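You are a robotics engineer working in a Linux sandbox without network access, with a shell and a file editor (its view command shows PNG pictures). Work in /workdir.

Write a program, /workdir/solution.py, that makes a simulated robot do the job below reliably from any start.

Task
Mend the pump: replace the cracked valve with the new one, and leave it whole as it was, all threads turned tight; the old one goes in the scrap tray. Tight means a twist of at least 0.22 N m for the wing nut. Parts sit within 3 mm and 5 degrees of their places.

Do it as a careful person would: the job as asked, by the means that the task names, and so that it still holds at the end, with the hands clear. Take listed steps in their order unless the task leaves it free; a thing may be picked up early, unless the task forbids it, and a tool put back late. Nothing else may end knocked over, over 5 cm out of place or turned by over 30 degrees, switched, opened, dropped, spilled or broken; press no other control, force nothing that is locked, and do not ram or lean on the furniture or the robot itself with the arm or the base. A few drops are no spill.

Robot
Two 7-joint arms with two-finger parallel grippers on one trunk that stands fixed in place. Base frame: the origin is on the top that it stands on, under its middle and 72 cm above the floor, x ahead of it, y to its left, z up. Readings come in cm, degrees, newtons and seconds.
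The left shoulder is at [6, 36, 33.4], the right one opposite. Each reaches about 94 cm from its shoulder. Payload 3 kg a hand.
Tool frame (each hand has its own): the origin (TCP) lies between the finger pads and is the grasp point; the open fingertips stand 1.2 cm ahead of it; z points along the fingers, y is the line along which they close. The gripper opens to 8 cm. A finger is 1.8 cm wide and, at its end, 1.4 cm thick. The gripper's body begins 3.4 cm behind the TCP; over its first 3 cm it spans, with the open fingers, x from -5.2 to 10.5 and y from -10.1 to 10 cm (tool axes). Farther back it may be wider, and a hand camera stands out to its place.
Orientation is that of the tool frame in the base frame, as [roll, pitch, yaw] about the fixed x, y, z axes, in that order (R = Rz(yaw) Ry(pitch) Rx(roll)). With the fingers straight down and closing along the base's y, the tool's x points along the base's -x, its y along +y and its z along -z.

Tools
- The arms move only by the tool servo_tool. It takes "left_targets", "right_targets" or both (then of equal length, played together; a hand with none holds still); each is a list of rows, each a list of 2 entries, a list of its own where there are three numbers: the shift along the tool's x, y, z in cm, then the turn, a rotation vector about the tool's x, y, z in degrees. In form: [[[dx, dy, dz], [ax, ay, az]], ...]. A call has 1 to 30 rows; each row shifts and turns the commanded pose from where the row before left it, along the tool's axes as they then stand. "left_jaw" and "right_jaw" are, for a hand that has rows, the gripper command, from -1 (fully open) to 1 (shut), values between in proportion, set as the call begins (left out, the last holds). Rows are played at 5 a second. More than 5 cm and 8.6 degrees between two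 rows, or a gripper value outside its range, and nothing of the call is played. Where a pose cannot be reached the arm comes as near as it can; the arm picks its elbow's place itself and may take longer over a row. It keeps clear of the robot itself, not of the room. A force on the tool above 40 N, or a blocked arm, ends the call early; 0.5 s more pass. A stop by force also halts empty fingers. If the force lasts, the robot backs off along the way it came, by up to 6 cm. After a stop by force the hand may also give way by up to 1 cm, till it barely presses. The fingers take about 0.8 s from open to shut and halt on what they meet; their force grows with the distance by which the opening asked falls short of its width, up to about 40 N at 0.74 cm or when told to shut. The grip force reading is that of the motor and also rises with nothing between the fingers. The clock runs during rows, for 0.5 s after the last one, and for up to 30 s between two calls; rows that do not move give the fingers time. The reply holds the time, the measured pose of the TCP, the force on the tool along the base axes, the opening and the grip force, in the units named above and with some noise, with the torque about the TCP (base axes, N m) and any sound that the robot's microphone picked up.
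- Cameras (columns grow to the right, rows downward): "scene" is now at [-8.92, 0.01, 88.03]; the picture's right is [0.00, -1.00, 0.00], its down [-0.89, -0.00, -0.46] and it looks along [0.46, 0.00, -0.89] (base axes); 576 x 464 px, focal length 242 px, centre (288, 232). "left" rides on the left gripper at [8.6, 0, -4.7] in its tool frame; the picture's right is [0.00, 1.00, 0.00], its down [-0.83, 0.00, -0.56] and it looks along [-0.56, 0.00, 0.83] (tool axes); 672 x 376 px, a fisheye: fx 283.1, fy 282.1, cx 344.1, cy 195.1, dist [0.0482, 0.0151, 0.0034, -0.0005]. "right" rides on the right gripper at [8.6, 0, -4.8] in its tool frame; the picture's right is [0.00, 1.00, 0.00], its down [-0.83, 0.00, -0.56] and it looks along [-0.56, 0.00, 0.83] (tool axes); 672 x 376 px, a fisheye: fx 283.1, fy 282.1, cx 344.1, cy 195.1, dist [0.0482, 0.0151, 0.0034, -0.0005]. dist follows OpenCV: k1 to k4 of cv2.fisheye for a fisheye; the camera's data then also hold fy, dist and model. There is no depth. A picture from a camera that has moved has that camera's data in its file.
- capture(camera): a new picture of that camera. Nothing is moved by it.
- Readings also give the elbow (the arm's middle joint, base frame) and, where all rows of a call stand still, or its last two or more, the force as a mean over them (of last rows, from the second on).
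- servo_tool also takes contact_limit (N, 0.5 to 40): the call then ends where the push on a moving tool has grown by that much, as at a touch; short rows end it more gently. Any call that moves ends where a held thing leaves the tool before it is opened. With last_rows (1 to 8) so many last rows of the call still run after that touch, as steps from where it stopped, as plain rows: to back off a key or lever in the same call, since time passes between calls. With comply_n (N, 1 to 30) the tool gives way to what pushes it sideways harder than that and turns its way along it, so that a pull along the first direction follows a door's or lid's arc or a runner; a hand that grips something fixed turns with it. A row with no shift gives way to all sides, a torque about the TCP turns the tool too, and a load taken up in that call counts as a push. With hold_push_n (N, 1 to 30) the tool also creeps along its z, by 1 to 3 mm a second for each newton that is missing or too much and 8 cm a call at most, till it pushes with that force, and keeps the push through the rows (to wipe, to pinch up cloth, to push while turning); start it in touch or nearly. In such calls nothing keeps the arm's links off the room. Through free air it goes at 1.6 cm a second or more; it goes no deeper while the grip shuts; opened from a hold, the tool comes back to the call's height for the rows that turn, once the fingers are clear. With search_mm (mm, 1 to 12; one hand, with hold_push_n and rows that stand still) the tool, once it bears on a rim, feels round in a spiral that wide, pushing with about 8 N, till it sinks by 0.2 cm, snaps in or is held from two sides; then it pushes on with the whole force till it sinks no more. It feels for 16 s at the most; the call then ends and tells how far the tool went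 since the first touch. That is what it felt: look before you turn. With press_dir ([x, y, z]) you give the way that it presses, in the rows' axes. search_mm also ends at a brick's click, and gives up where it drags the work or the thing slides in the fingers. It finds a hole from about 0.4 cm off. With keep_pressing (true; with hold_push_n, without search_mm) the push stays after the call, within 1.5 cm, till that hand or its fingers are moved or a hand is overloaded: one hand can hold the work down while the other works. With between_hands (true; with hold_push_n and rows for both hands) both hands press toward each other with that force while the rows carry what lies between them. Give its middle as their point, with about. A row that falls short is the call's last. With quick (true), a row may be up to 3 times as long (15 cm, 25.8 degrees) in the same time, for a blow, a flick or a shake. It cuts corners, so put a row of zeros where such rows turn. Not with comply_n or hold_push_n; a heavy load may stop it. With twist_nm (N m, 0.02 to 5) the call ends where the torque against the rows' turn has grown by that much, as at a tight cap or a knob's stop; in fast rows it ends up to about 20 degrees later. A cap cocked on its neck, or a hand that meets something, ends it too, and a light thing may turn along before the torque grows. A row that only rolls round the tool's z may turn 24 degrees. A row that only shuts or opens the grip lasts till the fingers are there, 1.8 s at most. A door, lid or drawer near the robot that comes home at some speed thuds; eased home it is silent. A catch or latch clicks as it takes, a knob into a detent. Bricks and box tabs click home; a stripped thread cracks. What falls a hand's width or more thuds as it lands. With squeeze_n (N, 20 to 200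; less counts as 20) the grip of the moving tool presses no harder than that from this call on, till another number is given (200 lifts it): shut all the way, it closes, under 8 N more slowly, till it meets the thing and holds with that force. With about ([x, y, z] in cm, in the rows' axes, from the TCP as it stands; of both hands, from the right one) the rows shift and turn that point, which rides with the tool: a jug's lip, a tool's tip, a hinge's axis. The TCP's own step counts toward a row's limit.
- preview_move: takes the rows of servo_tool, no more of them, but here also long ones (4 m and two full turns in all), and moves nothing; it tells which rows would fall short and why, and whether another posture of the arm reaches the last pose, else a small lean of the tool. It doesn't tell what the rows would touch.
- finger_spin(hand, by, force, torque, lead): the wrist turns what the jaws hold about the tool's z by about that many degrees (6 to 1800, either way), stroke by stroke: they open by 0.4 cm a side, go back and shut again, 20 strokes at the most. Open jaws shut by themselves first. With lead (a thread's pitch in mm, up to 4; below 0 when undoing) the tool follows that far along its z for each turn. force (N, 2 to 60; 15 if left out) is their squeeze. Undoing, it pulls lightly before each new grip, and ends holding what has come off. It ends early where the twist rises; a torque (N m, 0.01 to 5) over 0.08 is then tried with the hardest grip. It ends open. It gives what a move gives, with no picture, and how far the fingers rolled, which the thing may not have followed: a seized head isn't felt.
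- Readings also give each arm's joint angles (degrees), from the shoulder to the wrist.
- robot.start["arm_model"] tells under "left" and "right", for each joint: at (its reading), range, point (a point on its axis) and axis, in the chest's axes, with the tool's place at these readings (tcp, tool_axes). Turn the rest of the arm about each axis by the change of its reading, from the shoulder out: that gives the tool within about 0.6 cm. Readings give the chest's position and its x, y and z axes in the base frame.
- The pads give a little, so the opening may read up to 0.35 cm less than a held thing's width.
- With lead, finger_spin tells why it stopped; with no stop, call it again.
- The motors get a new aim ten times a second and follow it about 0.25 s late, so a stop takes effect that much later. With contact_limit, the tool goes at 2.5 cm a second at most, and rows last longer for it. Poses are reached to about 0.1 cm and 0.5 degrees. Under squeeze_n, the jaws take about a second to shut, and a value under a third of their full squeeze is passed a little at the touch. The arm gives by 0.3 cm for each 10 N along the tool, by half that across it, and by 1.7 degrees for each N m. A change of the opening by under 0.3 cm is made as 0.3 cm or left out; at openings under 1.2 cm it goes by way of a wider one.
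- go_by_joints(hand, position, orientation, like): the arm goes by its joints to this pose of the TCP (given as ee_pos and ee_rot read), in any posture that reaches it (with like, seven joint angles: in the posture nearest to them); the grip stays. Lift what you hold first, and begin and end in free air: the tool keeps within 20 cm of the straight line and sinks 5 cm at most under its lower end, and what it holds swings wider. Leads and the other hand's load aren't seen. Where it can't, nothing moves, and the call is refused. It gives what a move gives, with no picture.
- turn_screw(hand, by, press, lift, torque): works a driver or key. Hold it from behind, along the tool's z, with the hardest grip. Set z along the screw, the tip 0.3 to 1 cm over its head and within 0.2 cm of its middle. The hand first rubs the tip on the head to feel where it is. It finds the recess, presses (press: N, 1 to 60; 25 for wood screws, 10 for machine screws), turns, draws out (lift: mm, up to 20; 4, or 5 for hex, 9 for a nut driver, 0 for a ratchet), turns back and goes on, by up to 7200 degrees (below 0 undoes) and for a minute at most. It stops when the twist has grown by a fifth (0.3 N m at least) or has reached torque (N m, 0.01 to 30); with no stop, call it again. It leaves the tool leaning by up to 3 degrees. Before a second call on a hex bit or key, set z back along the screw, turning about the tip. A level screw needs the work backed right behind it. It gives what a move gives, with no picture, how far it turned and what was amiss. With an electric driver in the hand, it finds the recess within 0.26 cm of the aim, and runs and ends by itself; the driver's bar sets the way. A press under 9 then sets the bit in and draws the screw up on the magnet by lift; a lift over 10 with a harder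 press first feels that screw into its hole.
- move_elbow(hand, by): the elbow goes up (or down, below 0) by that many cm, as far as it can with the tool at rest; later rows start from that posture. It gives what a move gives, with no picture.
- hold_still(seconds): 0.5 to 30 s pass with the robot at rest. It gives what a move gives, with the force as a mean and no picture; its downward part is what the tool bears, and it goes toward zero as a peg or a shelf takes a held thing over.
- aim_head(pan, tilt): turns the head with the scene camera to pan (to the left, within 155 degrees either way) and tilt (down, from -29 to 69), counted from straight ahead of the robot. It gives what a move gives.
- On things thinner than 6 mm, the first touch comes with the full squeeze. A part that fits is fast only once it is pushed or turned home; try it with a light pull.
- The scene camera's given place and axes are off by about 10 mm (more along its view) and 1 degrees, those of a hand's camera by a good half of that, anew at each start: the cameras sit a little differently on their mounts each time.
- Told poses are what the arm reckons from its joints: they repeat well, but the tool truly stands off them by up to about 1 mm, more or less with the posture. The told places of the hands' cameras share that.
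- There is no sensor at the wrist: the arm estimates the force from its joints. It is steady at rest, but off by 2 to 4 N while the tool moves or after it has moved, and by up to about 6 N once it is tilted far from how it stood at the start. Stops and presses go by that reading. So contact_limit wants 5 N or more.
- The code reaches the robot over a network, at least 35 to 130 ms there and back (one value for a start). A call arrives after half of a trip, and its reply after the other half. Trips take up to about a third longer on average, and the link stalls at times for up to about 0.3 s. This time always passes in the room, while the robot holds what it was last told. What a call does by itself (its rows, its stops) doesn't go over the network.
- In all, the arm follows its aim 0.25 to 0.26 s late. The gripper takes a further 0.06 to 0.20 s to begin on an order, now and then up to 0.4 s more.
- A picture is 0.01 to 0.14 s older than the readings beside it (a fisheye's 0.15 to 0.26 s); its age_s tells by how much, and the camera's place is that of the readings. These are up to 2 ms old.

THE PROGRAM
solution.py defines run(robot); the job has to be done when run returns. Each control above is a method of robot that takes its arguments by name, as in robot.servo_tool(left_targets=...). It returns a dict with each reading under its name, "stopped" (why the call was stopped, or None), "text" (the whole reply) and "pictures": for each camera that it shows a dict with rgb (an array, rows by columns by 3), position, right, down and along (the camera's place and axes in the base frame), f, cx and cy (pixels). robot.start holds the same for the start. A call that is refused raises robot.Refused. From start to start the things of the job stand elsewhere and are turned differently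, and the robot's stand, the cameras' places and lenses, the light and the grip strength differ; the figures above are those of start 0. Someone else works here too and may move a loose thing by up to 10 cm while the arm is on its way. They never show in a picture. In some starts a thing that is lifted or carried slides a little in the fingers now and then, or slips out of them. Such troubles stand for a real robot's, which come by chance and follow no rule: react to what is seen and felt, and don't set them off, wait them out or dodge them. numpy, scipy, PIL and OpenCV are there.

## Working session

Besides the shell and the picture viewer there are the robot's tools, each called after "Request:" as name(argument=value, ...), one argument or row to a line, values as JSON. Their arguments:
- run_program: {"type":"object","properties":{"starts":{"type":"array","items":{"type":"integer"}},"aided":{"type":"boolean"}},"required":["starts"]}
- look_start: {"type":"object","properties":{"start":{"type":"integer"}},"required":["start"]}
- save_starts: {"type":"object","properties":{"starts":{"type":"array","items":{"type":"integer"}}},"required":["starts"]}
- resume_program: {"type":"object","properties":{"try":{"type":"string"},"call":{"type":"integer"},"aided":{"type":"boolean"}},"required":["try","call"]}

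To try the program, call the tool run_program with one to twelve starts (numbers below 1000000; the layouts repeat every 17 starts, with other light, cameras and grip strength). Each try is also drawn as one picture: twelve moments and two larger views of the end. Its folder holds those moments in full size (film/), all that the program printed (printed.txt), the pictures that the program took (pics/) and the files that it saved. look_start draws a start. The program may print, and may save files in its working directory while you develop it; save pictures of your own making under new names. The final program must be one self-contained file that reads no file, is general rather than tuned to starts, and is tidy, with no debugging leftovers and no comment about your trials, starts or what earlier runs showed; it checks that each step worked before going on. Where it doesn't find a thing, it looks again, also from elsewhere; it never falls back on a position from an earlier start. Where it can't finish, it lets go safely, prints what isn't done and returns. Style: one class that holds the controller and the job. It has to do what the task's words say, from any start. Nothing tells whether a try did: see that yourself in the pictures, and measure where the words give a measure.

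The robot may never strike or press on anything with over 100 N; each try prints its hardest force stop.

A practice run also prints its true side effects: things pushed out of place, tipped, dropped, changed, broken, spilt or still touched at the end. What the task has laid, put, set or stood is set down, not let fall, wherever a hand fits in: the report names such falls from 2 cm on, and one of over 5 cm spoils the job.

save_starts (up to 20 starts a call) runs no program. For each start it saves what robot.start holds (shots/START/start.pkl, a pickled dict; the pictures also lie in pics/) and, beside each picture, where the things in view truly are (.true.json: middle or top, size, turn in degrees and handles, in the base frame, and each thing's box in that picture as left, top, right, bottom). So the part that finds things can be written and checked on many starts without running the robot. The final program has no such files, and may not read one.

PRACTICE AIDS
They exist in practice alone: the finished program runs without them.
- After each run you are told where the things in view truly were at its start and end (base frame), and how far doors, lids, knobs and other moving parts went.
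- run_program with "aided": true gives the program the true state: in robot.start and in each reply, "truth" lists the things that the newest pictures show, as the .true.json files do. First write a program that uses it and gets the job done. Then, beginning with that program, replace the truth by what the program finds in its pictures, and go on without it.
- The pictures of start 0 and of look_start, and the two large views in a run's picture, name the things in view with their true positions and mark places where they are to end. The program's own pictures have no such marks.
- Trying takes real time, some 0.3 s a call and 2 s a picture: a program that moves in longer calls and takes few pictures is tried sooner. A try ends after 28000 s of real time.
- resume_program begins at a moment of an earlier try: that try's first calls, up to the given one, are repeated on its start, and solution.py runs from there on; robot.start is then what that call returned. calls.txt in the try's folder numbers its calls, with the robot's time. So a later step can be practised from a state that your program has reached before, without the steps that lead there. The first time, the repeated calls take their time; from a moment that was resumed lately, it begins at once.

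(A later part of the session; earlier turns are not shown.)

```bash
cd /workdir; wc -l src/*; cat src/build.sh; cat src/a_shapes*
```

```text
  166 src/a_shapes.py
  223 src/b_vision.py
    7 src/build.sh
  150 src/c_arm.py
  942 src/d_job.py
   99 src/z_dev.py
 1587 total
#!/bin/sh
# build.sh [dev [experiment.py]]
cd /workdir
cat src/a_shapes.py src/b_vision.py src/c_arm.py src/d_job.py > solution.py
[ "$1" = dev ] && cat src/z_dev.py >> solution.py
[ -n "$2" ] && cat "$2" >> solution.py
python -m py_compile solution.py && echo built $1 $(wc -l < solution.py) lines
"""Mends the rain barrel pump with the right arm.

The pump is taken apart (plunger, wing nuts, barrel), the cracked valve goes into the scrap tray,
the new one into the seat, and the pump is put together again in the leaflet's order.

Things are found by their colour and then located by fitting the edges of simple solid models to the
pictures. Moves are checked against a model of both arms and of what stands on the table before they
are played. Lengths are in cm, angles in degrees, and poses are 4x4 matrices in the base frame.
"""
from collections import namedtuple
from functools import lru_cache, partial
from itertools import islice, product

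import cv2
import numpy as np
from scipy.optimize import least_squares
from scipy.spatial import ConvexHull, cKDTree
from scipy.spatial.transform import Rotation

# ------------------------------------------------------------------------------------------ poses


def pose(x=0.0, y=0.0, z=0.0, rx=0.0, ry=0.0, rz=0.0):
    """A pose from a shift and a rotation vector."""
    out = np.eye(4)
    out[:3, :3] = Rotation.from_rotvec([rx, ry, rz], degrees=True).as_matrix()
    out[:3, 3] = x, y, z
    return out


def twist(frame):
    """The shift and the rotation vector of a pose, as six numbers."""
    return np.r_[frame[:3, 3], Rotation.from_matrix(frame[:3, :3]).as_rotvec(degrees=True)]


def inv(frame):
    return np.linalg.inv(frame)


def apply(frame, points):
    """Points given in a frame (or in each of several frames), in the frame's parent."""
    turned = np.asarray(points, float) @ np.swapaxes(frame[..., :3, :3], -1, -2)
    return turned + (frame[:3, 3] if frame.ndim == 2 else frame[..., None, :3, 3])


def unit(vectors):
    return vectors / (np.linalg.norm(vectors, axis=-1, keepdims=True) + 1e-12)


def bearing(vector):
    return np.degrees(np.arctan2(vector[1], vector[0]))


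def wrap(angle, period=360.0):
    return (angle + period / 2) % period - period / 2


def tilt_of(frame):
    return np.degrees(np.arccos(np.clip(frame[2, 2], -1, 1)))


def hand_at(point, yaw, pitch=0.0, roll=0.0):
    """Fingers down at a point, the camera looking toward yaw; pitch leans about the closing axis."""
    return pose(*point[:3], rz=yaw) @ pose(ry=180) @ pose(rx=roll, ry=pitch)


def up(frame, height):
    return pose(z=height) @ frame


def nudged(frame, change):
    """The frame shifted, and turned about its own origin, along the base axes."""
    return pose(*(frame[:3, 3] + change[:3]), *change[3:]) @ pose(*-frame[:3, 3]) @ frame


def apart(first, second):
    """The distance and the angle between two poses."""
    change = twist(inv(first) @ second)
    return np.linalg.norm(change[:3]), np.linalg.norm(change[3:])


def close(first, second, distance, angle):
    return bool(np.all(np.less(apart(first, second), (distance, angle))))


def level_gap(first, second):
    """The distance between two poses as seen from above."""
    return np.linalg.norm((first - second)[:2, 3])


def lattice(spans, step):
    """Points a step apart that reach so far to both sides along x, y and z."""
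    axes = [step * np.arange(-round(span / step), round(span / step) + 1) for span in spans]
    return np.stack(np.meshgrid(*axes, indexing='ij'), -1).reshape(-1, 3)


# ----------------------------------------------------------------------------------------- models
# The pump's frame lies on the table under the barrel: x runs through the tie rods, y along the spout.
# A loose part has its origin in the middle of its underside.

ROD_X, ROD_TOP = 6.4, 20.33

Piece = namedtuple('Piece', 'corners edges sides planes colour')


def piece(corners, colour=''):
    """A convex piece: its edges, the two faces at each edge, and all its faces."""
    hull = ConvexHull(corners)
    faces = hull.equations
    found = np.array([(triangle[k - 1], triangle[k - 2], i, other)
                      for i, triangle in enumerate(hull.simplices)
                      for k, other in enumerate(hull.neighbors[i])
                      if other > i and faces[i, :3] @ faces[other, :3] < 0.9999])
    return Piece(corners[hull.vertices], corners[found[:, :2]], faces[found[:, 2:]],
                 np.unique(faces.round(5), axis=0), colour)


def drum(radius, bottom, top, x=0.0, y=0.0, sides=32):
    angles = np.arange(sides) * 2 * np.pi / sides
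    radius *= 1 + np.pi ** 2 / (3 * sides ** 2)
    return np.array([(x + radius * np.cos(a), y + radius * np.sin(a), z) for z in (bottom, top) for a in angles])


def block(xs, ys, zs):
    return np.array([(x, y, z) for x in xs for y in ys for z in zs], float)


def hole(radius, z, x=0.0):
    """The rim of a hole, drawn on the face at height z."""
    return piece(drum(radius, z - 0.03, z + 0.002, x))


def placed(model, frame):
    return [piece(apply(frame, part.corners), part.colour) for part in model]


WING = ((0.75, 0.3), (1.47, 0.8), (1.89, 1.98), (1.63, 2.35), (1.13, 2.35), (0.75, 1.1))
KNOB = np.r_[drum(1.3, 0.34, 1.82), drum(1.09, 1.82, 2.04)]
MODELS = {
    'board': [piece(block((-9.46, 9.46), (-5.46, 5.46), (0, 1.74)), 'wood')],
    'foot': [piece(drum(4.58, 1.74, 2.3), 'green'),
             piece(np.vstack([block((-x, x), (-y, y), (4.27, 4.96))
                              for x, y in ((1.2, 3.03), (7.36, 1.29), (7.74, 0.8))]), 'green'),
             piece(drum(3.45, 4.96, 5.84), 'green'), hole(2.61, 5.84),
             *(piece(drum(0.4, 5.4, ROD_TOP, x, sides=16)) for x in (-ROD_X, ROD_X))],
    'barrel': [piece(drum(2.5, 0, 11.0), 'brass'),
               piece(drum(3.08, 11.0, 14.5), 'green'), hole(2.48, 14.5),
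               piece(block((-7.85, 7.85), (-1.36, 1.36), (12.58, 13.5)), 'green'),
               *(hole(0.51, 13.5, x) for x in (-ROD_X, ROD_X)),
               piece(drum(0.81, 2.5, 7.4, y=12.2, sides=16)[:, [0, 2, 1]], 'green'),
               piece(drum(0.78, 9.4, 11.4, y=8.4, sides=16), 'green')],
    'plunger': [piece(drum(2.12, 0, 1.5), 'orange'), piece(drum(0.3, 1.5, 14.5, sides=12)),
                piece(drum(3.0, 10.0, 10.37), 'green'),
                piece(np.r_[drum(0.9, -3.3, 3.3, x=15.15, sides=20),
                            drum(0.6, -3.6, 3.6, x=15.15, sides=20)][:, ::-1], 'wood')],
    'nut': [piece(drum(0.845, 0, 1.1, sides=24), 'brass'), hole(0.42, 1.1),
            *(piece(np.array([(side * x, y, z) for x, z in WING for y in (-0.19, 0.19)]), 'brass')
              for side in (-1, 1))],
    'old valve': [piece(drum(2.5, 0, 0.34), 'rubber'), piece(KNOB, 'rust')],
    'new valve': [piece(drum(2.5, 0, 0.34), 'orange'), piece(KNOB), hole(1.09, 2.04)],
    'tray': [piece(np.vstack([drum(0.9, 0, 2.15, x, y, 16) for x in (-5.05, 5.05) for y in (-4.0, 4.0)]), 'steel')],
    'leaflet': [piece(np.r_[block((-21, 21), (9.4, 9.6), (0,)), block((-21, 21), (-5.6, -5.4), (26.5,))], 'paper'),
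                piece(block((-21, 21), (-9.6, 9.4), (0, 0.1)))],
    'finger': [piece(block((-0.95, 0.95), (0, 1.5), (-0.7, 1.25))),
               piece(np.r_[block((-1, 1), (0.8, 1.8), (-0.6,)), block((-1.1, 1.1), (1.4, 3.0), (-3.4,))])],
}
```

```bash
cd /workdir; cat src/c_arm*
```

```text
# -------------------------------------------------------------------------------------------- arm

SHOULDER, LEFT_SHOULDER = np.array([6.0, -36.0, 0.0]), np.array([6.0, 36.0, 0.0])
LINKS = ((0, 33.4, 0), (0, 0, -90), (0, 31.6, 90), (8.25, 0, 90), (-8.25, 38.4, -90), (0, 0, 90), (8.8, 0, 90))
JOINT_SIGN, JOINT_ZERO = np.array([1, 1, 1, -1, 1, -1, 1]), np.array([0, 0, 0, 0, 0, 180, 45])
FLANGE = pose(z=20.7, rz=135)
MIRROR = np.diag([1.0, -1.0, 1.0, 1.0])
# The arm's hull as rows of balls: link (8 is the hand), first centre, last centre, radius, number
HULL = (
    (0, (0, 0, 3), (0, 0, 12), 6.6, 3), (0, (-9, -3, 3), (-9, 3, 3), 6.4, 2), (0, (-5, -3, 3), (-5, 3, 3), 6.4, 2),
    (1, (0, 0, -19), (0, 0, -13), 5.6, 2), (1, (0, -1.8, -9.7), (0, -7.4, 0), 5.6, 4),
    (1, (0, -3, 0), (0, -1, -5), 5.6, 2), (2, (0, 0, 7.4), (0, -13, 0), 5.6, 5), (2, (0, 0, 3), (0, -5, 1), 5.6, 2),
    (2, (0, -16, 0), (0, -19, 0), 5.6, 2), (3, (0, 0, -10), (8.25, 5.6, 0), 5.6, 5),
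    (3, (8.25, 2, 0), (4, 1, -5), 5.6, 2), (4, (0, 0, 5.6), (-8.25, 10, 0), 5.6, 5), (4, (0, 0, 2), (-4, 5, 1), 5.6, 2),
    (5, (0, 0, -26), (0, 0, -22), 5.6, 2), (5, (0, 3, -18), (0, 3, -18), 5.4, 1),
    (5, (0, 6.5, -14), (0, 9, -5), 3.8, 4), (5, (0, 5.5, 0), (0, 8, 0), 5.2, 2), (6, (0, 0, 0), (8.8, 0, 0), 5.1, 4),
    (6, (8.8, 3.9, 0), (8.8, 3.9, 0), 4.8, 1), (7, (0, 0, 4), (0, 0, 7.5), 4.6, 2),
    (7, (3.3, 3.3, 8.3), (5.5, 5.5, 8.5), 2.5, 2), (8, (0, -7.7, -5.9), (0, 7.7, -5.9), 2.7, 9),
    (8, (0, -7.5, -8.2), (0, 7.5, -8.2), 3.1, 7), (8, (-3.9, 0, -5.2), (-3.9, 0, -7), 2.4, 2),
    (8, (9.2, 0, -5.8), (9.2, 0, -5.8), 2.3, 1), (8, (3.5, 0, -8.7), (7, 0, -6.9), 1.0, 4))
BALL_LINK = np.concatenate([[link] * count for link, *_, count in HULL])
BALL_CENTRE = np.concatenate([np.linspace(first, last, count) for _, first, last, _, count in HULL])
BALL_RADIUS = np.concatenate([[radius] * count for *_, radius, count in HULL])
BALL_CORNERS = unit(np.array([v for v in block(*[(-1, 0, 1)] * 3) if v.any()]))
MAST = [drum(5, 0, 6.5), drum(4, 6, 9), block((-9.5, 7.6), (-2.6, 2.6), (8.3, 11.3)),
        apply(pose(-1, 0, 11, ry=-11.5), drum(1.8, 0, 66, sides=12))]


def sided(hand, frame):
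    """A pose as it is for the right hand, or mirrored for the left one."""
    return frame if hand == 'right' else MIRROR @ frame @ MIRROR


def link_frames(joints):
    """The frames of the right arm's foot, seven links and tool, for any array of joint readings."""
    angles = np.radians(np.asarray(joints, float) * JOINT_SIGN + JOINT_ZERO)
    frames = [np.broadcast_to(pose(*SHOULDER), (*angles.shape[:-1], 4, 4))]
    for (across, along, bend), angle in zip(LINKS, np.moveaxis(angles, -1, 0)):
        turn = np.zeros_like(frames[0]) + np.eye(4)
        turn[..., 0, 0] = turn[..., 1, 1] = np.cos(angle)
        turn[..., 0, 1], turn[..., 1, 0], turn[..., 2, 3] = -np.sin(angle), np.sin(angle), along
        frames.append(frames[-1] @ pose(x=across, rx=bend) @ turn)
    return np.stack([*frames, frames[-1] @ FLANGE], -3)


def ball_centres(frames):
    return apply(frames[..., BALL_LINK, :, :], BALL_CENTRE[:, None])[..., 0, :]


def tips_height(hand):
    """The height of the lowest corner of the fingertips."""
    return apply(hand, [(-0.95, 0, 1.2), (0.95, 0, 1.2)])[:, 2].min()


def body_height(hand):
    """The height of the lowest point of the hand's body."""
    return (apply(hand, BALL_CENTRE)[:, 2] - BALL_RADIUS)[BALL_LINK == 8].min()


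def follow(joints, targets, limits, rounds):
    """The joints with which each arm reaches its target by the least motion, and whether it does."""
    for _ in range(rounds):
        frames = link_frames(joints)
        tool, axes = frames[:, 8], frames[:, 1:8, :3, 2] * JOINT_SIGN[:, None]
        slopes = np.concatenate([np.cross(axes, tool[:, None, :3, 3] - frames[:, 1:8, :3, 3]) / 20, axes], 2)
        turn = Rotation.from_matrix(targets[:, :3, :3] @ np.swapaxes(tool[:, :3, :3], 1, 2))
        error = np.c_[(targets - tool)[:, :3, 3] / 20, turn.as_rotvec()]
        step = (slopes @ np.linalg.solve(np.swapaxes(slopes, 1, 2) @ slopes + 1e-3 * np.eye(6), error[..., None]))[..., 0]
        step *= 0.4 / np.abs(step).max(1, keepdims=True).clip(0.4)
        joints = (joints + np.degrees(step)).clip(limits[:, 0] + 3, limits[:, 1] - 3)
    return joints, np.linalg.norm(error, axis=1) < 0.01


def heading(frame):
    """The yaw that hand_at would have been given for this pose of the hand."""
    return bearing(frame[:3, 1]) - 90


def rough_posture(frame):
    """Joints near those that reach this pose with the elbow up."""
    toward = bearing(apply(frame, (0, 0, -20)) - SHOULDER)
    return [toward, 15, 0, 135, 0, 30, (toward - heading(frame) + 225) % 360 - 225]


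def wrist_strain(frame):
    """A cost that grows as the last joint would near an end of its range in this pose."""
    return ((rough_posture(frame)[6] + 45) / 125) ** 4


def straight(start, end, step=4.0, turn=8.0):
    """The poses of a straight move, one for each row."""
    spin = twist(inv(start) @ end)[3:]
    count = max(np.linalg.norm((end - start)[:3, 3]) / step, np.linalg.norm(spin) / turn, 1)
    return [pose(*part * (end - start)[:3, 3]) @ start @ pose(0, 0, 0, *part * spin)
            for part in np.linspace(0, 1, int(np.ceil(count)) + 1)[1:]]


def descent(goal, height):
    return [up(goal, rest) for rest in np.linspace(height, 0, int(height / 4) + 2)]


def stroke(frame, grip, turn, step):
    """The hand's poses as it turns a thing clockwise."""
    return [frame @ pose(rz=-angle) @ grip for angle in range(0, turn + 1, step)]


def orbit(hand, turns):
    """The hand's poses as the shut fingertips circle a nut's hub; turn 0 lies toward the hand's yaw."""
    angles = np.linspace(0, 2 * np.pi, 361)
    rim = np.c_[np.cos(angles), np.sin(angles)]
    path = np.sign(rim.round(6)) * (0.9, 1.4) + 1.25 * rim
    run = np.r_[0, np.cumsum(np.linalg.norm(np.diff(path, axis=0), axis=1))]
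    points = np.transpose([np.interp(np.mod(turns, 1), run / run[-1], side) for side in (*path.T, 0 * run)])
    return [pose(*shift) @ hand for shift in apply(pose(rz=heading(hand)), points)]


def swing_over(start, end, turn, height, bulge):
    """The poses of a move round the shoulder: up to a height, across with a bulge ahead, and down.
    The hand's yaw changes by turn on the way across; its lean is reckoned from the shoulder."""
    def numbers(frame, yaw):
        x, y, z = frame[:3, 3] - SHOULDER
        outward = pose(rz=bearing((x, y)))
        lean = twist(inv(outward) @ frame @ inv(hand_at((0, 0, 0), yaw)) @ outward)[3:]
        return np.r_[np.hypot(x, y), np.arctan2(y, x), z, yaw, lean]

    first, last = numbers(start, heading(start)), numbers(end, heading(start) + turn)
    first[2], last[2] = max(first[2], height), max(last[2], height)
    length = np.linalg.norm((last - first)[:3] * (1, max(first[0], last[0]), 1)) + 2 * bulge
    path = [start]
    for part in np.linspace(0, 1, int(max(length / 4, (abs(turn) + np.linalg.norm((last - first)[4:])) / 8)) + 2):
        radius, angle, z, yaw, *lean = first + part * (last - first)
        outward = np.degrees(angle)
        frame = pose(*SHOULDER, rz=outward) @ pose(radius, 0, z, *lean) @ hand_at((0, 0, 0), yaw - outward)
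        path += straight(path[-1], pose(x=bulge * np.sin(np.pi * part)) @ frame, 4.9, 8.5)
    return path[1:] + straight(path[-1], end)


def skin(corners, spacing):
    """Points all over the surface of a convex thing."""
    points = []
    for triangle in corners[ConvexHull(corners).simplices]:
        count = int(np.linalg.norm(triangle - triangle[[1, 2, 0]], axis=1).max() / spacing) + 1
        shares = np.array([(i, j, count - i - j) for i in range(count + 1) for j in range(count + 1 - i)])
        points.append(shares @ triangle / count)
    points = np.concatenate(points)
    return points[np.unique((points / (0.6 * spacing)).round(), axis=0, return_index=True)[1]]


MAST_SURFACE = cKDTree(np.concatenate([skin(corners, 1.0) for corners in MAST]))
```

```bash
cd /workdir; sed -n 1,480p src/d_job.py
```

```text
# -------------------------------------------------------------------------------------------- job

# seat: its pose in the pump; entry, clear: how far above that it first touches, and is free to travel;
# height, yaws, pitches: where and how the hand takes it; opening, width: of the jaws before and on it;
# aside: where the arm would like to put it meanwhile
Part = namedtuple('Part', 'seat entry clear height yaws pitches opening width aside')
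VALVE = Part(pose(z=5.0), 0.85, 17.0, 2.35, range(0, 360, 6), (0,), 3.8, 2.5, (36, -10))
NUT = Part(None, 0.75, 4.0, 1.5, (0, 180, 15, 165, 195, 345), (0, -10, -20), 3.2, 1.6, (34, 0))
PARTS = {
    'plunger': Part(pose(z=9.9), 10.0, 12.5, 14.9, (0, 180), (0, -12, 12), 4.5, 1.75, (38, -42)),
    'near nut': NUT._replace(seat=pose(-ROD_X, 0, 19.62)),
    'far nut': NUT._replace(seat=pose(ROD_X, 0, 19.62)),
    'barrel': Part(pose(z=5.4), 2.35, 17.0, 12.9, (42, 138, 222, 318), (0,), 8.0, 6.1, (40, -20)),
    'old valve': VALVE,
    'new valve': VALVE,
}
# rests: the tilts, and the spins about its own axis, with which a fallen part can lie;
# waists: up to each tilt, the points at which it can be taken in a makeshift grip; opening: of the jaws over the table
Loose = namedtuple('Loose', 'rests waists opening')
LOOSE = {
    'plunger': Loose([(85, spin) for spin in (0, 30, -30, 60, -60)], {15: [], 180: [(0, 0, 7.0)]}, 4.5),
    'nut': Loose([(90, 21), (90, -21), (114, 0), (180, 0)],
                 {15: [(0, 0, 1.1)], 150: [(0, 0, 1.7)], 180: [(0, 0, 0.8)]}, 5.5),
    'barrel': Loose([(70, 129), (70, -129), (87, 15), (87, -15), (180, 0)],
                    {15: [], 78: [(0, 0, 12.9), (0, 0, 3.5)], 150: [(0, 5.3, 12.2), (0, 0, 3.5)], 180: [(0, 0, 1.2)]}, 8.0),
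    'valve': Loose([(131, 0), (180, 0)], {15: [], 180: [(0, 0, 0.2)]}, 7.0),
}
NUTS = ('near nut', 'far nut')
BIG = ('plunger', 'barrel', 'board', 'foot', 'leaflet')
MODELS.update({name: MODELS['nut'] for name in NUTS})
YOKE_TOP, NUT_TURNS = 18.9, 6.03
FLOORS = {'board': ((9.46, 5.46), 1.74), 'tray': ((5.6, 4.6), 0.4)}  # half sizes and heights
# how far a fit may shift and turn a thing from where it is expected
ON_TABLE, LYING = (1, 1, 0.01, 0.1, 0.1, 5), (1, 1, 0.1, 4, 4, 5)
IN_SEAT, IN_HAND = (0.1, 0.1, 0.05, 0.3, 0.3, 3), (0.02, 0.05, 0.2, 1.5, 1.5, 2)
LEAST_SCORE, LEAST_SHARE, LEAST_ROOM = 0.2, 0.45, -0.3
FEET = ((6, -36), (-2, -36), (6, 36), (-2, 36))
TRIES = 5


def kind(name):
    return name.split()[-1]


@lru_cache
def grips_for(name, pitches=None, rolls=(0,)):
    """The poses of the tool in a part's frame from which it can be taken, and what each one's lean costs."""
    part = PARTS[name]
    ways = [(yaw, pitch, roll) for pitch in pitches or part.pitches for roll in rolls for yaw in part.yaws]
    return [hand_at((0, 0, part.height), *way) for way in ways], [0.06 * np.hypot(*way[1:]) for way in ways]


class PumpMender:
    """Moves the robot, keeps track of where things are, and does the job step by step."""

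    def __init__(self, robot):
        self.robot = robot
        self.state = dict(robot.start)
        self.hand, self.other_hand = 'right', 'left'
        self.limits = np.array(robot.start['arm_model']['right']['range'])
        self.mounts = {'scene': np.eye(4), 'right': np.eye(4)}  # how each camera sits off its told place
        self.table_tints = {}
        self.skins = {name: np.concatenate([skin(part.corners, 0.7) for part in model])
                      for name, model in MODELS.items()}
        self.skins['tray'] = self.skins['tray'][(np.abs(self.skins['tray'][:, :2]) > (5.5, 4.5)).any(1)]
        self.places = {}  # the pose of each thing that is known to rest somewhere
        self.released = {}  # where each part left the fingers, till it has been seen again
        self.upset = set()  # the parts that may have fallen over
        self.slipped = set()  # the parts that fell and have not been taken again
        self.fitted = ['board', 'foot', 'old valve', 'barrel', *NUTS, 'plunger']
        self.seat_grips = {'nut': grips_for('far nut')[0][:2]}  # the grips with which parts go into the pump
        self.held = None
        self.grip = None  # the tool's pose in the frame of what it holds
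        self.held_width = 0.0
        self.bare = None  # spots on the table with nothing near them
        self.wall = np.inf  # how far ahead the table ends
        self.trail = [self.tool]  # the way by which the hand came

    # ------------------------------------------------------------------------------------- moving

    @property
    def tool(self):
        frame = pose(*self.state[f'{self.hand}_ee_pos'])
        frame[:3, :3] = Rotation.from_euler('xyz', self.state[f'{self.hand}_ee_rot'], degrees=True).as_matrix()
        return sided(self.hand, frame)

    @property
    def joints(self):
        return np.array(self.state[f'{self.hand}_joint angles'], float)

    @property
    def other_joints(self):
        return np.array(self.state[f'{self.other_hand}_joint angles'], float)

    @property
    def width(self):
        return self.state[f'{self.hand}_grip_width']

    def call(self, control, **arguments):
        """Uses one of the robot's controls; gives the reason if it was stopped, and notices a lost load."""
        reply = getattr(self.robot, control)(**arguments)
        self.state.update(reply)
        stopped = reply.get('stopped')
        if self.held and (self.width < self.held_width / 2 or 'left the tool' in str(stopped)):
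            self.upset.add(self.held)
            self.slipped.add(self.held)
            raise RuntimeError(f'the {self.release()} slipped out of the fingers')
        return stopped

    def release(self):
        """Notes that the held part is no longer held; gives its name."""
        name, self.held = self.held, None
        self.released[name] = self.tool @ inv(self.grip)
        return name

    def rows(self, poses):
        return [twist(sided(self.hand, inv(before) @ after)).reshape(2, 3).tolist()
                for before, after in zip([self.tool, *poses], poses)]

    def play(self, poses, opening=None, **options):
        """Takes the tool through the poses, and the jaws to an opening; gives the reason if it was stopped."""
        rows, stopped = self.rows(poses), None
        if opening is not None:
            options[f'{self.hand}_jaw'] = 1 - min(opening, 8.0) / 4
        while rows and not stopped:
            stopped = self.call('servo_tool', **{f'{self.hand}_targets': rows[:30]}, **options)
            rows = rows[30:]
        return stopped

    def move(self, target, step=4.0, **options):
        """A straight move that has to arrive."""
        self.travel(straight(self.tool, target, step), **options)

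    def travel(self, poses, **options):
        stopped = self.play(poses, **options)
        distance, angle = apart(self.tool, poses[-1])
        if stopped or distance > 1.0 or angle > 4.0:
            raise RuntimeError(f'the hand did not get where it should ({stopped or "out of reach"})')

    def settle(self, target, within=0.15):
        """Comes to a pose in free air, till the fingertips or the foot of their load are so near their place."""
        foot = inv(self.grip) if self.held else np.eye(4)
        for _ in range(8):
            miss = (self.tool @ foot - target @ foot)[:3, 3]
            if np.linalg.norm(miss * (1, 1, 0.3)) < within and apart(self.tool, target)[1] < 4 * within + 0.4:
                return
            self.move(target, 2.0)

    def rise(self, height):
        self.move(up(self.tool, height), 2.0)

    def set_jaws(self, opening):
        if abs(opening - self.width) > 0.2:
            self.play([self.tool], opening)

    def go_by_joints(self, hand, frame, joints):
        frame = sided(hand, frame)
        angles = Rotation.from_matrix(frame[:3, :3]).as_euler('xyz', degrees=True)
        if self.call('go_by_joints', hand=hand, position=frame[:3, 3].tolist(), orientation=angles.tolist(),
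                     like=[float(angle) for angle in joints]):
            raise RuntimeError(f'the {hand} arm was stopped')

    def raise_elbow(self):
        """Brings the elbow back over the line from shoulder to wrist, bit by bit, with the tool at rest."""
        tool = self.tool[None]
        goal = follow(np.array([rough_posture(self.tool)]), tool, self.limits, 25)[0][0]
        goal[6] = self.joints[6] + wrap(goal[6] - self.joints[6])
        for steps_left in range(round(np.abs(goal - self.joints).max() / 15), 0, -1):
            joints, there = follow(self.joints[None] + (goal - self.joints) / steps_left, tool, self.limits, 8)
            if not there[0] or self.room(joints, self.width, ())[0] < 0.5:
                return
            self.go_by_joints(self.hand, tool[0], joints[0])

    def park_left_arm(self):
        """Draws the left arm in, raises it and turns its slim side to the pump."""
        turn = -bearing(self.seat('far nut')[:3, 3] - LEFT_SHOULDER) - 10
        for joints in ((0, -50, 0, 140, 0, 90, 0), (turn, -35, 0, 55, 0, 60, 0)):
            self.go_by_joints('left', link_frames(joints)[8], joints)

    def change_hands(self):
        """Draws the working arm aside and lets the other one take over. The left arm is the mirror image of
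        the right one, so while it works, all poses are kept mirrored."""
        self.reach([[hand_at((36, -26, z), yaw)] for z in (42, 48) for yaw in range(0, 360, 45)], [0] * 16, self.width)
        self.hand, self.other_hand = self.other_hand, self.hand
        for poses in (self.places, self.released):
            poses.update({name: sided('left', frame) @ pose(rz=180) for name, frame in poses.items()})
        self.bare = self.bare * (1, -1, 1)
        self.trail = [self.tool]
        if self.hand == 'right':
            self.park_left_arm()

    # ----------------------------------------------------------------------------------- planning

    def surface(self, without=()):
        return cKDTree(np.concatenate([apply(frame, self.skins[name]) for name, frame in self.places.items()
                                       if name not in without] + [np.full((1, 3), 1e3)]))

    def room(self, joints, opening, touching):
        """The room that each posture has to spare; an elbow that swings far out counts as a lack of it.
        The fingers and their load may touch the things so named."""
        def to_points(tree, centres, radii):
            return (tree.query(centres, distance_upper_bound=11)[0] - radii).min(-1)

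        def to_balls(mine, centres, radii):
            own = balls[:, mine]
            squares = ((own ** 2).sum(-1)[..., None] + (centres ** 2).sum(-1)[..., None, :]
                       - 2 * own @ np.swapaxes(centres, -1, -2))
            return (np.sqrt(squares.clip(0)) - BALL_RADIUS[mine, None] - radii).min((1, 2))

        frames = link_frames(joints)
        balls = ball_centres(frames)
        outer, inner = BALL_LINK >= 3, BALL_LINK <= 2
        tips = np.array([(0, side * (opening / 2 + y), z) for side in (-1, 1) for y, z in ((0.7, 0.3), (1.3, -1.7))])
        load = apply(frames[:, 8], apply(inv(self.grip), self.skins[self.held][::12]) if self.held else tips)
        other = ball_centres(MIRROR @ link_frames(self.other_joints))
        return np.min([to_points(self.surface(), balls[:, outer], BALL_RADIUS[outer] + 0.4),
                       to_points(self.surface(touching), apply(frames[:, 8], tips), 1.1),
                       to_points(self.surface(touching), load, 0.8),
                       to_points(MAST_SURFACE, load, 0.8),
                       load[..., 2].min(1) + (4 if 'table' in touching else -1),
                       to_points(MAST_SURFACE, balls[:, outer], BALL_RADIUS[outer] - 0.3),
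                       (balls[:, outer, 2] - BALL_RADIUS[outer]).min(1),
                       self.wall - np.c_[balls[..., 0] + BALL_RADIUS, load[..., 0]].max(1),
                       (75 - np.abs(joints[:, 2])) / 10,
                       to_balls(outer, other, BALL_RADIUS + 1.8),
                       to_balls(BALL_LINK >= 5, balls[:, inner], BALL_RADIUS[inner] + 1.8)], 0).clip(max=4)

    def rehearse(self, joints, routes, opening, touching=(), first_rounds=4):
        """The room at each pose of each route, from these postures on; below 0 where it is out of reach."""
        postures, reached = [], []
        for index in range(max(map(len, routes))):
            targets = np.array([route[min(index, len(route) - 1)] for route in routes])
            joints, there = follow(joints, targets, self.limits, 4 if index else first_rounds)
            postures.append(joints)
            reached.append(there)
        postures, reached = np.stack(postures, 1), np.stack(reached, 1)
        rooms = np.full(reached.shape, -9.0)
        whole = np.flatnonzero(reached.all(1))
        for some in np.array_split(whole, whole.size * reached.shape[1] // 400 + 1) if whole.size else ():
            rooms[some] = self.room(postures[some].reshape(-1, 7), opening, touching).reshape(len(some), -1)
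        return rooms

    def in_reach(self, poses):
        """Asks the robot whether it can play these poses."""
        some = poses[::-(len(poses) // 30 + 1)][::-1]
        return 'fall short' not in self.robot.preview_move(**{f'{self.hand}_targets': self.rows(some)})['text']

    def way_to(self, target, room_there):
        """The roomiest short way to a pose, a low one with a load, or None; it may be as narrow as its ends are.
        If there is none from here, the hand first goes part of the way back by which it came."""
        least = min(0.1, room_there, self.room(self.joints[None], self.width, ())[0]) - 0.1
        back = straight(self.tool, self.trail[-1]) + self.trail[:len(self.trail) // 3:-1]
        for lead in ([self.tool], back):
            turn = wrap(heading(target) - heading(lead[-1]))
            ends = lead[-1][2, 3], target[2, 3]
            ways = [lead + swing_over(lead[-1], target, turn, height, bulge)
                    for turn in (turn, turn - np.copysign(360, turn)) if abs(turn) < 330
                    for height in (min(ends), *np.arange(max(ends), 52, 7)) for bulge in (0, 10, 20)]
            rooms = self.rehearse(np.tile(self.joints, (len(ways), 1)), ways, self.width)
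            costs = [((4 - room[:len(way)]) ** 2).sum() + len(way) + 4 * bool(self.held) * np.max(way, 0)[2, 3]
                     for room, way in zip(rooms, ways)]
            for index in [index for index in np.argsort(costs) if rooms[index].min() >= least][:4]:
                if self.in_reach(ways[index]):
                    return ways[index]
        return None

    def rooms_along(self, routes, opening, touching):
        """The least room along each route, for an arm that begins it with the elbow up."""
        joints = np.array([rough_posture(route[0]) for route in routes])
        return self.rehearse(joints, routes, opening, touching, 25).min(1)

    def approach(self, routes, costs, opening, touching=()):
        """Takes the hand to the first pose of the best route that is clear all along; gives its index, or None."""
        def room_from_here(route):
            return self.rehearse(self.joints[None], [route], opening, touching).min()

        rooms = self.rooms_along(routes, opening, touching)
        costs = np.add(costs, [wrist_strain(route[0]) for route in routes])
        for index in np.argsort(costs - rooms.clip(max=2.5) - 30 * rooms.clip(max=0.3))[:12]:
            way = rooms[index] >= LEAST_ROOM and self.way_to(routes[index][0], rooms[index])
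            if not way:
                continue
            self.trail = [self.tool]
            self.travel(way, opening=None if self.held else opening)
            self.trail = way
            if abs(self.joints[2]) > 25 or room_from_here(routes[index]) < min(rooms[index], 1.2) - 0.2:
                self.raise_elbow()
            if room_from_here(routes[index]) >= LEAST_ROOM and self.in_reach(routes[index]):
                return index
        return None

    def reach(self, routes, costs, opening, touching=()):
        """Like approach, where the job cannot go on otherwise."""
        index = self.approach(routes, costs, opening, touching)
        if index is None:
            raise RuntimeError('the arm has no clear way there')
        return index

    # ------------------------------------------------------------------------------------- seeing

    def look(self, camera='right'):
        """A new picture, with what of the robot may be in it."""
        if camera == 'right':
            self.call('hold_still', seconds=0.5)
        self.call('capture', camera=camera)
        lens = self.state['pictures'][camera]
        told = pose(*lens['position'])
        told[:3, :3] = Rotation.from_matrix(np.transpose([lens['right'], lens['down'], lens['along']])).as_matrix()
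        last = 5 if camera == 'right' else 8
        robot = [*MAST, *(apply(self.tool @ pose(rz=side) @ pose(y=self.width / 2), part.corners)
                          for side in (0, 180) for part in MODELS['finger'])]
        for frames in (link_frames(self.joints), MIRROR @ link_frames(self.other_joints)):
            robot += [centre + radius * BALL_CORNERS
                      for centre, radius, link in zip(ball_centres(frames), BALL_RADIUS, BALL_LINK) if 0 < link <= last]
        image = cv2.GaussianBlur(lens['rgb'].astype(np.float32), (0, 0), 0.6)
        view = self.screened(View(lens, told @ self.mounts[camera], image, None, robot, None))
        if camera not in self.table_tints:
            cells, seen = in_sight(view, lattice((20, 28, 0), 1) + (22, -10, 0))
            self.table_tints[camera] = np.median(tints(image[cells][seen]), 0)
        return view._replace(colours=colour_chances(image, self.table_tints[camera], 25 if camera == 'right' else 7))

    def screened(self, view, without=(), before=None):
        """The view with the robot and the known things marked as hiding what is behind them:
        all but those named, and only what is nearer than the pose before, if that is given."""
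        things = dict(self.places, **({self.held: self.tool @ inv(self.grip)} if self.held else {}))
        clouds = view.robot + [apply(frame, part.corners) for name, frame in things.items() if name not in without
                               for part in MODELS[name]]
        eye = view.camera[:3, 3]
        limit = np.inf if before is None else np.linalg.norm(before[:3, 3] - eye)
        near = [cloud for cloud in clouds if np.linalg.norm(cloud.mean(0) - eye) < limit]
        return view._replace(hidden=shadow_mask(view.lens, view.camera, near))

    def pump_model(self):
        return [part for name in self.fitted if name in BIG
                for part in placed(MODELS[name], PARTS[name].seat if name in PARTS else np.eye(4))]

    def seat(self, name):
        return self.places['foot'] @ PARTS[name].seat

    def place_pump(self, frame):
        """Notes where the pump is, and with it the parts that are in it."""
        change = frame @ inv(self.places['foot']) if 'foot' in self.places else None
        for name in self.fitted:
            seat = PARTS[name].seat if name in PARTS else np.eye(4)
            self.places[name] = frame @ seat if change is None else change @ self.places[name]

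    def sight_pump(self, view):
        """Corrects the pump's place for the posture that the arm has now."""
        foot = self.places['foot']
        frame, _, share = fit(self.pump_model(), foot, [self.screened(view, self.fitted, foot)],
                              (0.05, 0.05, 0.001, 0.01, 0.01, 0.1), reaches=(4, 3, 2, 2))
        if share > LEAST_SHARE:
            self.place_pump(frame)

    def sight_load(self, view):
        """Checks how the held part sits in the fingers, and searches for it there if it has slid."""
        view = self.screened(view, [self.held, *self.places], self.tool @ inv(self.grip))
        view = view._replace(camera=inv(self.tool) @ view.camera)
        model = placed(MODELS[self.held], inv(self.grip))
        change, _, share = fit(model, np.eye(4), [view], IN_HAND)
        if share < 0.7:
            guesses = [pose(ry=pitch, rz=yaw) for pitch in (0, -7, 7, -14, 14) for yaw in (0, -15, 15)]
            slid = locate(model, guesses, (0.4, 0, 1.6), 0.2, np.diag((4, 7, 12)), view, IN_HAND, 4)
            change = slid.frame if slid.share > max(share + 0.12, LEAST_SHARE) else change
        self.grip = self.grip @ inv(change)

    def sight_seat(self, name, view):
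        """Looks whether a part is on its seat in the pump, and notes its pose if so."""
        self.sight_pump(view)
        seat = self.seat(name)
        view = self.screened(view, [name, *self.fitted], seat)
        heights, yaws, turn = (0,), (0,), 0 if kind(name) == 'valve' else 3
        if name in NUTS:
            known = bearing((inv(seat) @ self.places.get(name, seat))[:3, 0])
            heights, yaws, turn = (0, YOKE_TOP - seat[2, 3]), known + np.arange(-90, 90, 10), 10
        found = max((locate(MODELS[name], [up(seat, height) @ pose(rz=yaw) for yaw in yaws], (0.15, 0.15, 0), 0.15,
                            [(0, 0, turn)], view, IN_SEAT) for height in heights), key=merit)
        if found.score > LEAST_SCORE and found.share > LEAST_SHARE:
            self.places[name] = found.frame
            return True
        return False

    def resting(self, name, turn, spot):
        """The pose of a thing that is turned so, with its middle over a spot and its lowest point on it."""
        points = apply(turn, self.skins[name])
        return pose(*np.subtract(spot, (*points.mean(0)[:2], points[:, 2].min()))) @ turn

    def floor(self, point):
        """The height of what is under a point: the pump's board, the tray's floor or the table."""
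        under = [height for name, (size, height) in FLOORS.items()
                 if name in self.places and (np.abs(apply(inv(self.places[name]), point)[:2]) < size).all()]
        return max(under, default=0.0)

    def seek(self, name, view, spot, spans):
        """The best fit of a thing that rests near a spot in any way that it can; its frame is at its middle."""
        middle = pose(*self.skins[name].mean(0))
        yaws = {'barrel': range(0, 360, 12), 'leaflet': range(30, 151, 8)}.get(name, range(0, 180, 12))
        rests = [[pose(rz=yaw) for yaw in ((0,) if kind(name) == 'valve' else yaws)]]
        rests += [[pose(rz=yaw) @ pose(rx=tilt) @ pose(rz=spin) for yaw in range(0, 360, 15)]
                  for tilt, spin in (LOOSE[kind(name)].rests if name in self.upset else ())]
        model, step = placed(MODELS[name], inv(middle)), {'leaflet': 1.5, 'nut': 0.3}.get(kind(name), 0.5)
        return max((locate(model, [self.resting(name, turn, spot) @ middle for turn in turns], spans, step,
                           [(0, 0, 12)], view, LYING if name in self.upset else ON_TABLE, 6 if turns is rests[0] else 3)
                    for turns in rests), key=merit)

    def sight(self, name, view, last=None, span=0.0):
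        """Looks for a thing on the table, anywhere or within a span of its last pose, and notes its pose if found."""
        middle = self.skins[name].mean(0)
        spot = apply(last, middle) if span else np.array((28.0, 25 if name == 'leaflet' else -5, 0))
        level = self.floor(spot) if span and name in PARTS else 0.0
        view = self.screened(view, [name, *(FLOORS if name in self.upset else ['tray'])],
                             last if 0 < span < 5 else None)
        found = self.seek(name, view, (*spot[:2], level), (span, span, 0) if span else (33, 45, 0))
        ray = view.camera[:3, 3] - found.frame[:3, 3]
        for height in [height for _, height in FLOORS.values()] + [0.0] if name in PARTS else ():
            spot = found.frame[:3, 3] + ray * (height - level) / ray[2]
            if self.floor(spot) == height:
                found = found if height == level else self.seek(name, view, (*spot[:2], height), (1, 1, 0))
                level = height
                break
        frame = found.frame @ pose(*-middle)
        around = apply(frame, self.skins[name])
        around = around[around[:, 2] < around[:, 2].min() + 0.3] * (1, 1, 0)
        cells, seen = in_sight(view, around + 3 * unit(around - found.frame[:3, 3] * (1, 1, 0)))
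        on_table = span or level or (view.colours['table'][cells][seen] > 0.5).sum() > 0.4 * seen.sum()
        at_feet = min(np.linalg.norm(frame[:2, 3] - foot) for foot in FEET) < 9
        least_score, least_share = ((0.25, 0.65) if name in self.upset else (0.38, 0.6) if name == 'tray' and not span
                                    else (LEAST_SCORE, LEAST_SHARE))
        if at_feet or not on_table or found.score < least_score or found.share < least_share:
            return False
        if tilt_of(frame) < 15:
            self.upset.discard(name)
            frame = pose(*frame[:2, 3], level, rz=bearing(frame[:3, 0]))
            if name == 'new valve':
                frame = frame @ pose(rz=flap_turn(view, frame))
            elif span and name != 'barrel':
                turn = bearing(last[:3, 0]) - bearing(frame[:3, 0])
                frame = frame @ pose(rz=turn if name == 'old valve' else 180 * round(turn / 180))
        self.places[name] = frame
        return True

    def outlooks(self, name, last):
        """Views of the table: from the hand round a pose, if one is given, and then from farther off.
        The head's camera helps, except with a fallen part, for which it is too coarse."""
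        near = [] if last is None else [(*last[:2, 3], 22, heading(self.tool) + turn) for turn in (0, 120, -120)]
        wide = [(22, -13, 32, 170), (24, 9, 32, 120), (38, -12, 32, 0), (29, -33, 32, 260), (37, 16, 32, 50)]
        if last is None:
            yield self.look('scene')
        for x, y, z, yaw in near + wide:
            spots = [[hand_at((x, y, z + higher), yaw + turn) @ pose(x=8)] for higher in (0, 6, 12) for turn in (0, -25, 25)]
            if self.approach(spots, 0.5 * np.arange(9), self.width) is not None:
                yield self.look()
                if name not in self.upset:
                    yield self.look('scene')

    def find(self, name, last=None):
        """Looks for a thing from here if it was here last, and then all over the table."""
        if last is not None:
            view, has_fallen = self.look(), name in self.upset and name in self.released
            if not has_fallen and self.sight(name, view, last, 2):
                return
            self.upset.update({name} & set(PARTS))
            if self.sight(name, view, last, 13):
                return
        if not any(self.sight(name, view) for view in self.outlooks(name, last)):
            raise RuntimeError(f'cannot find the {name}')

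    def trace(self, name):
        """Finds a part that has left the fingers: in its seat if it was over that, else on the table."""
        last, seat = self.released[name], self.seat(name)
        if level_gap(last, seat) < 2.5:
            for _ in range(3):
                if level_gap(self.tool, seat) < 3 and self.sight_seat(name, self.look()):
                    self.fitted.append(name)
                    self.upset.discard(name)
                    break
                turns = np.arange(0, 360, 20)
                self.reach([[hand_at(seat[:3, 3] + (0, 0, PARTS[name].height + 4), heading(self.tool) + turn)]
                            for turn in turns], 0.05 * np.abs(np.abs(wrap(turns)) - 50), PARTS[name].opening)
```

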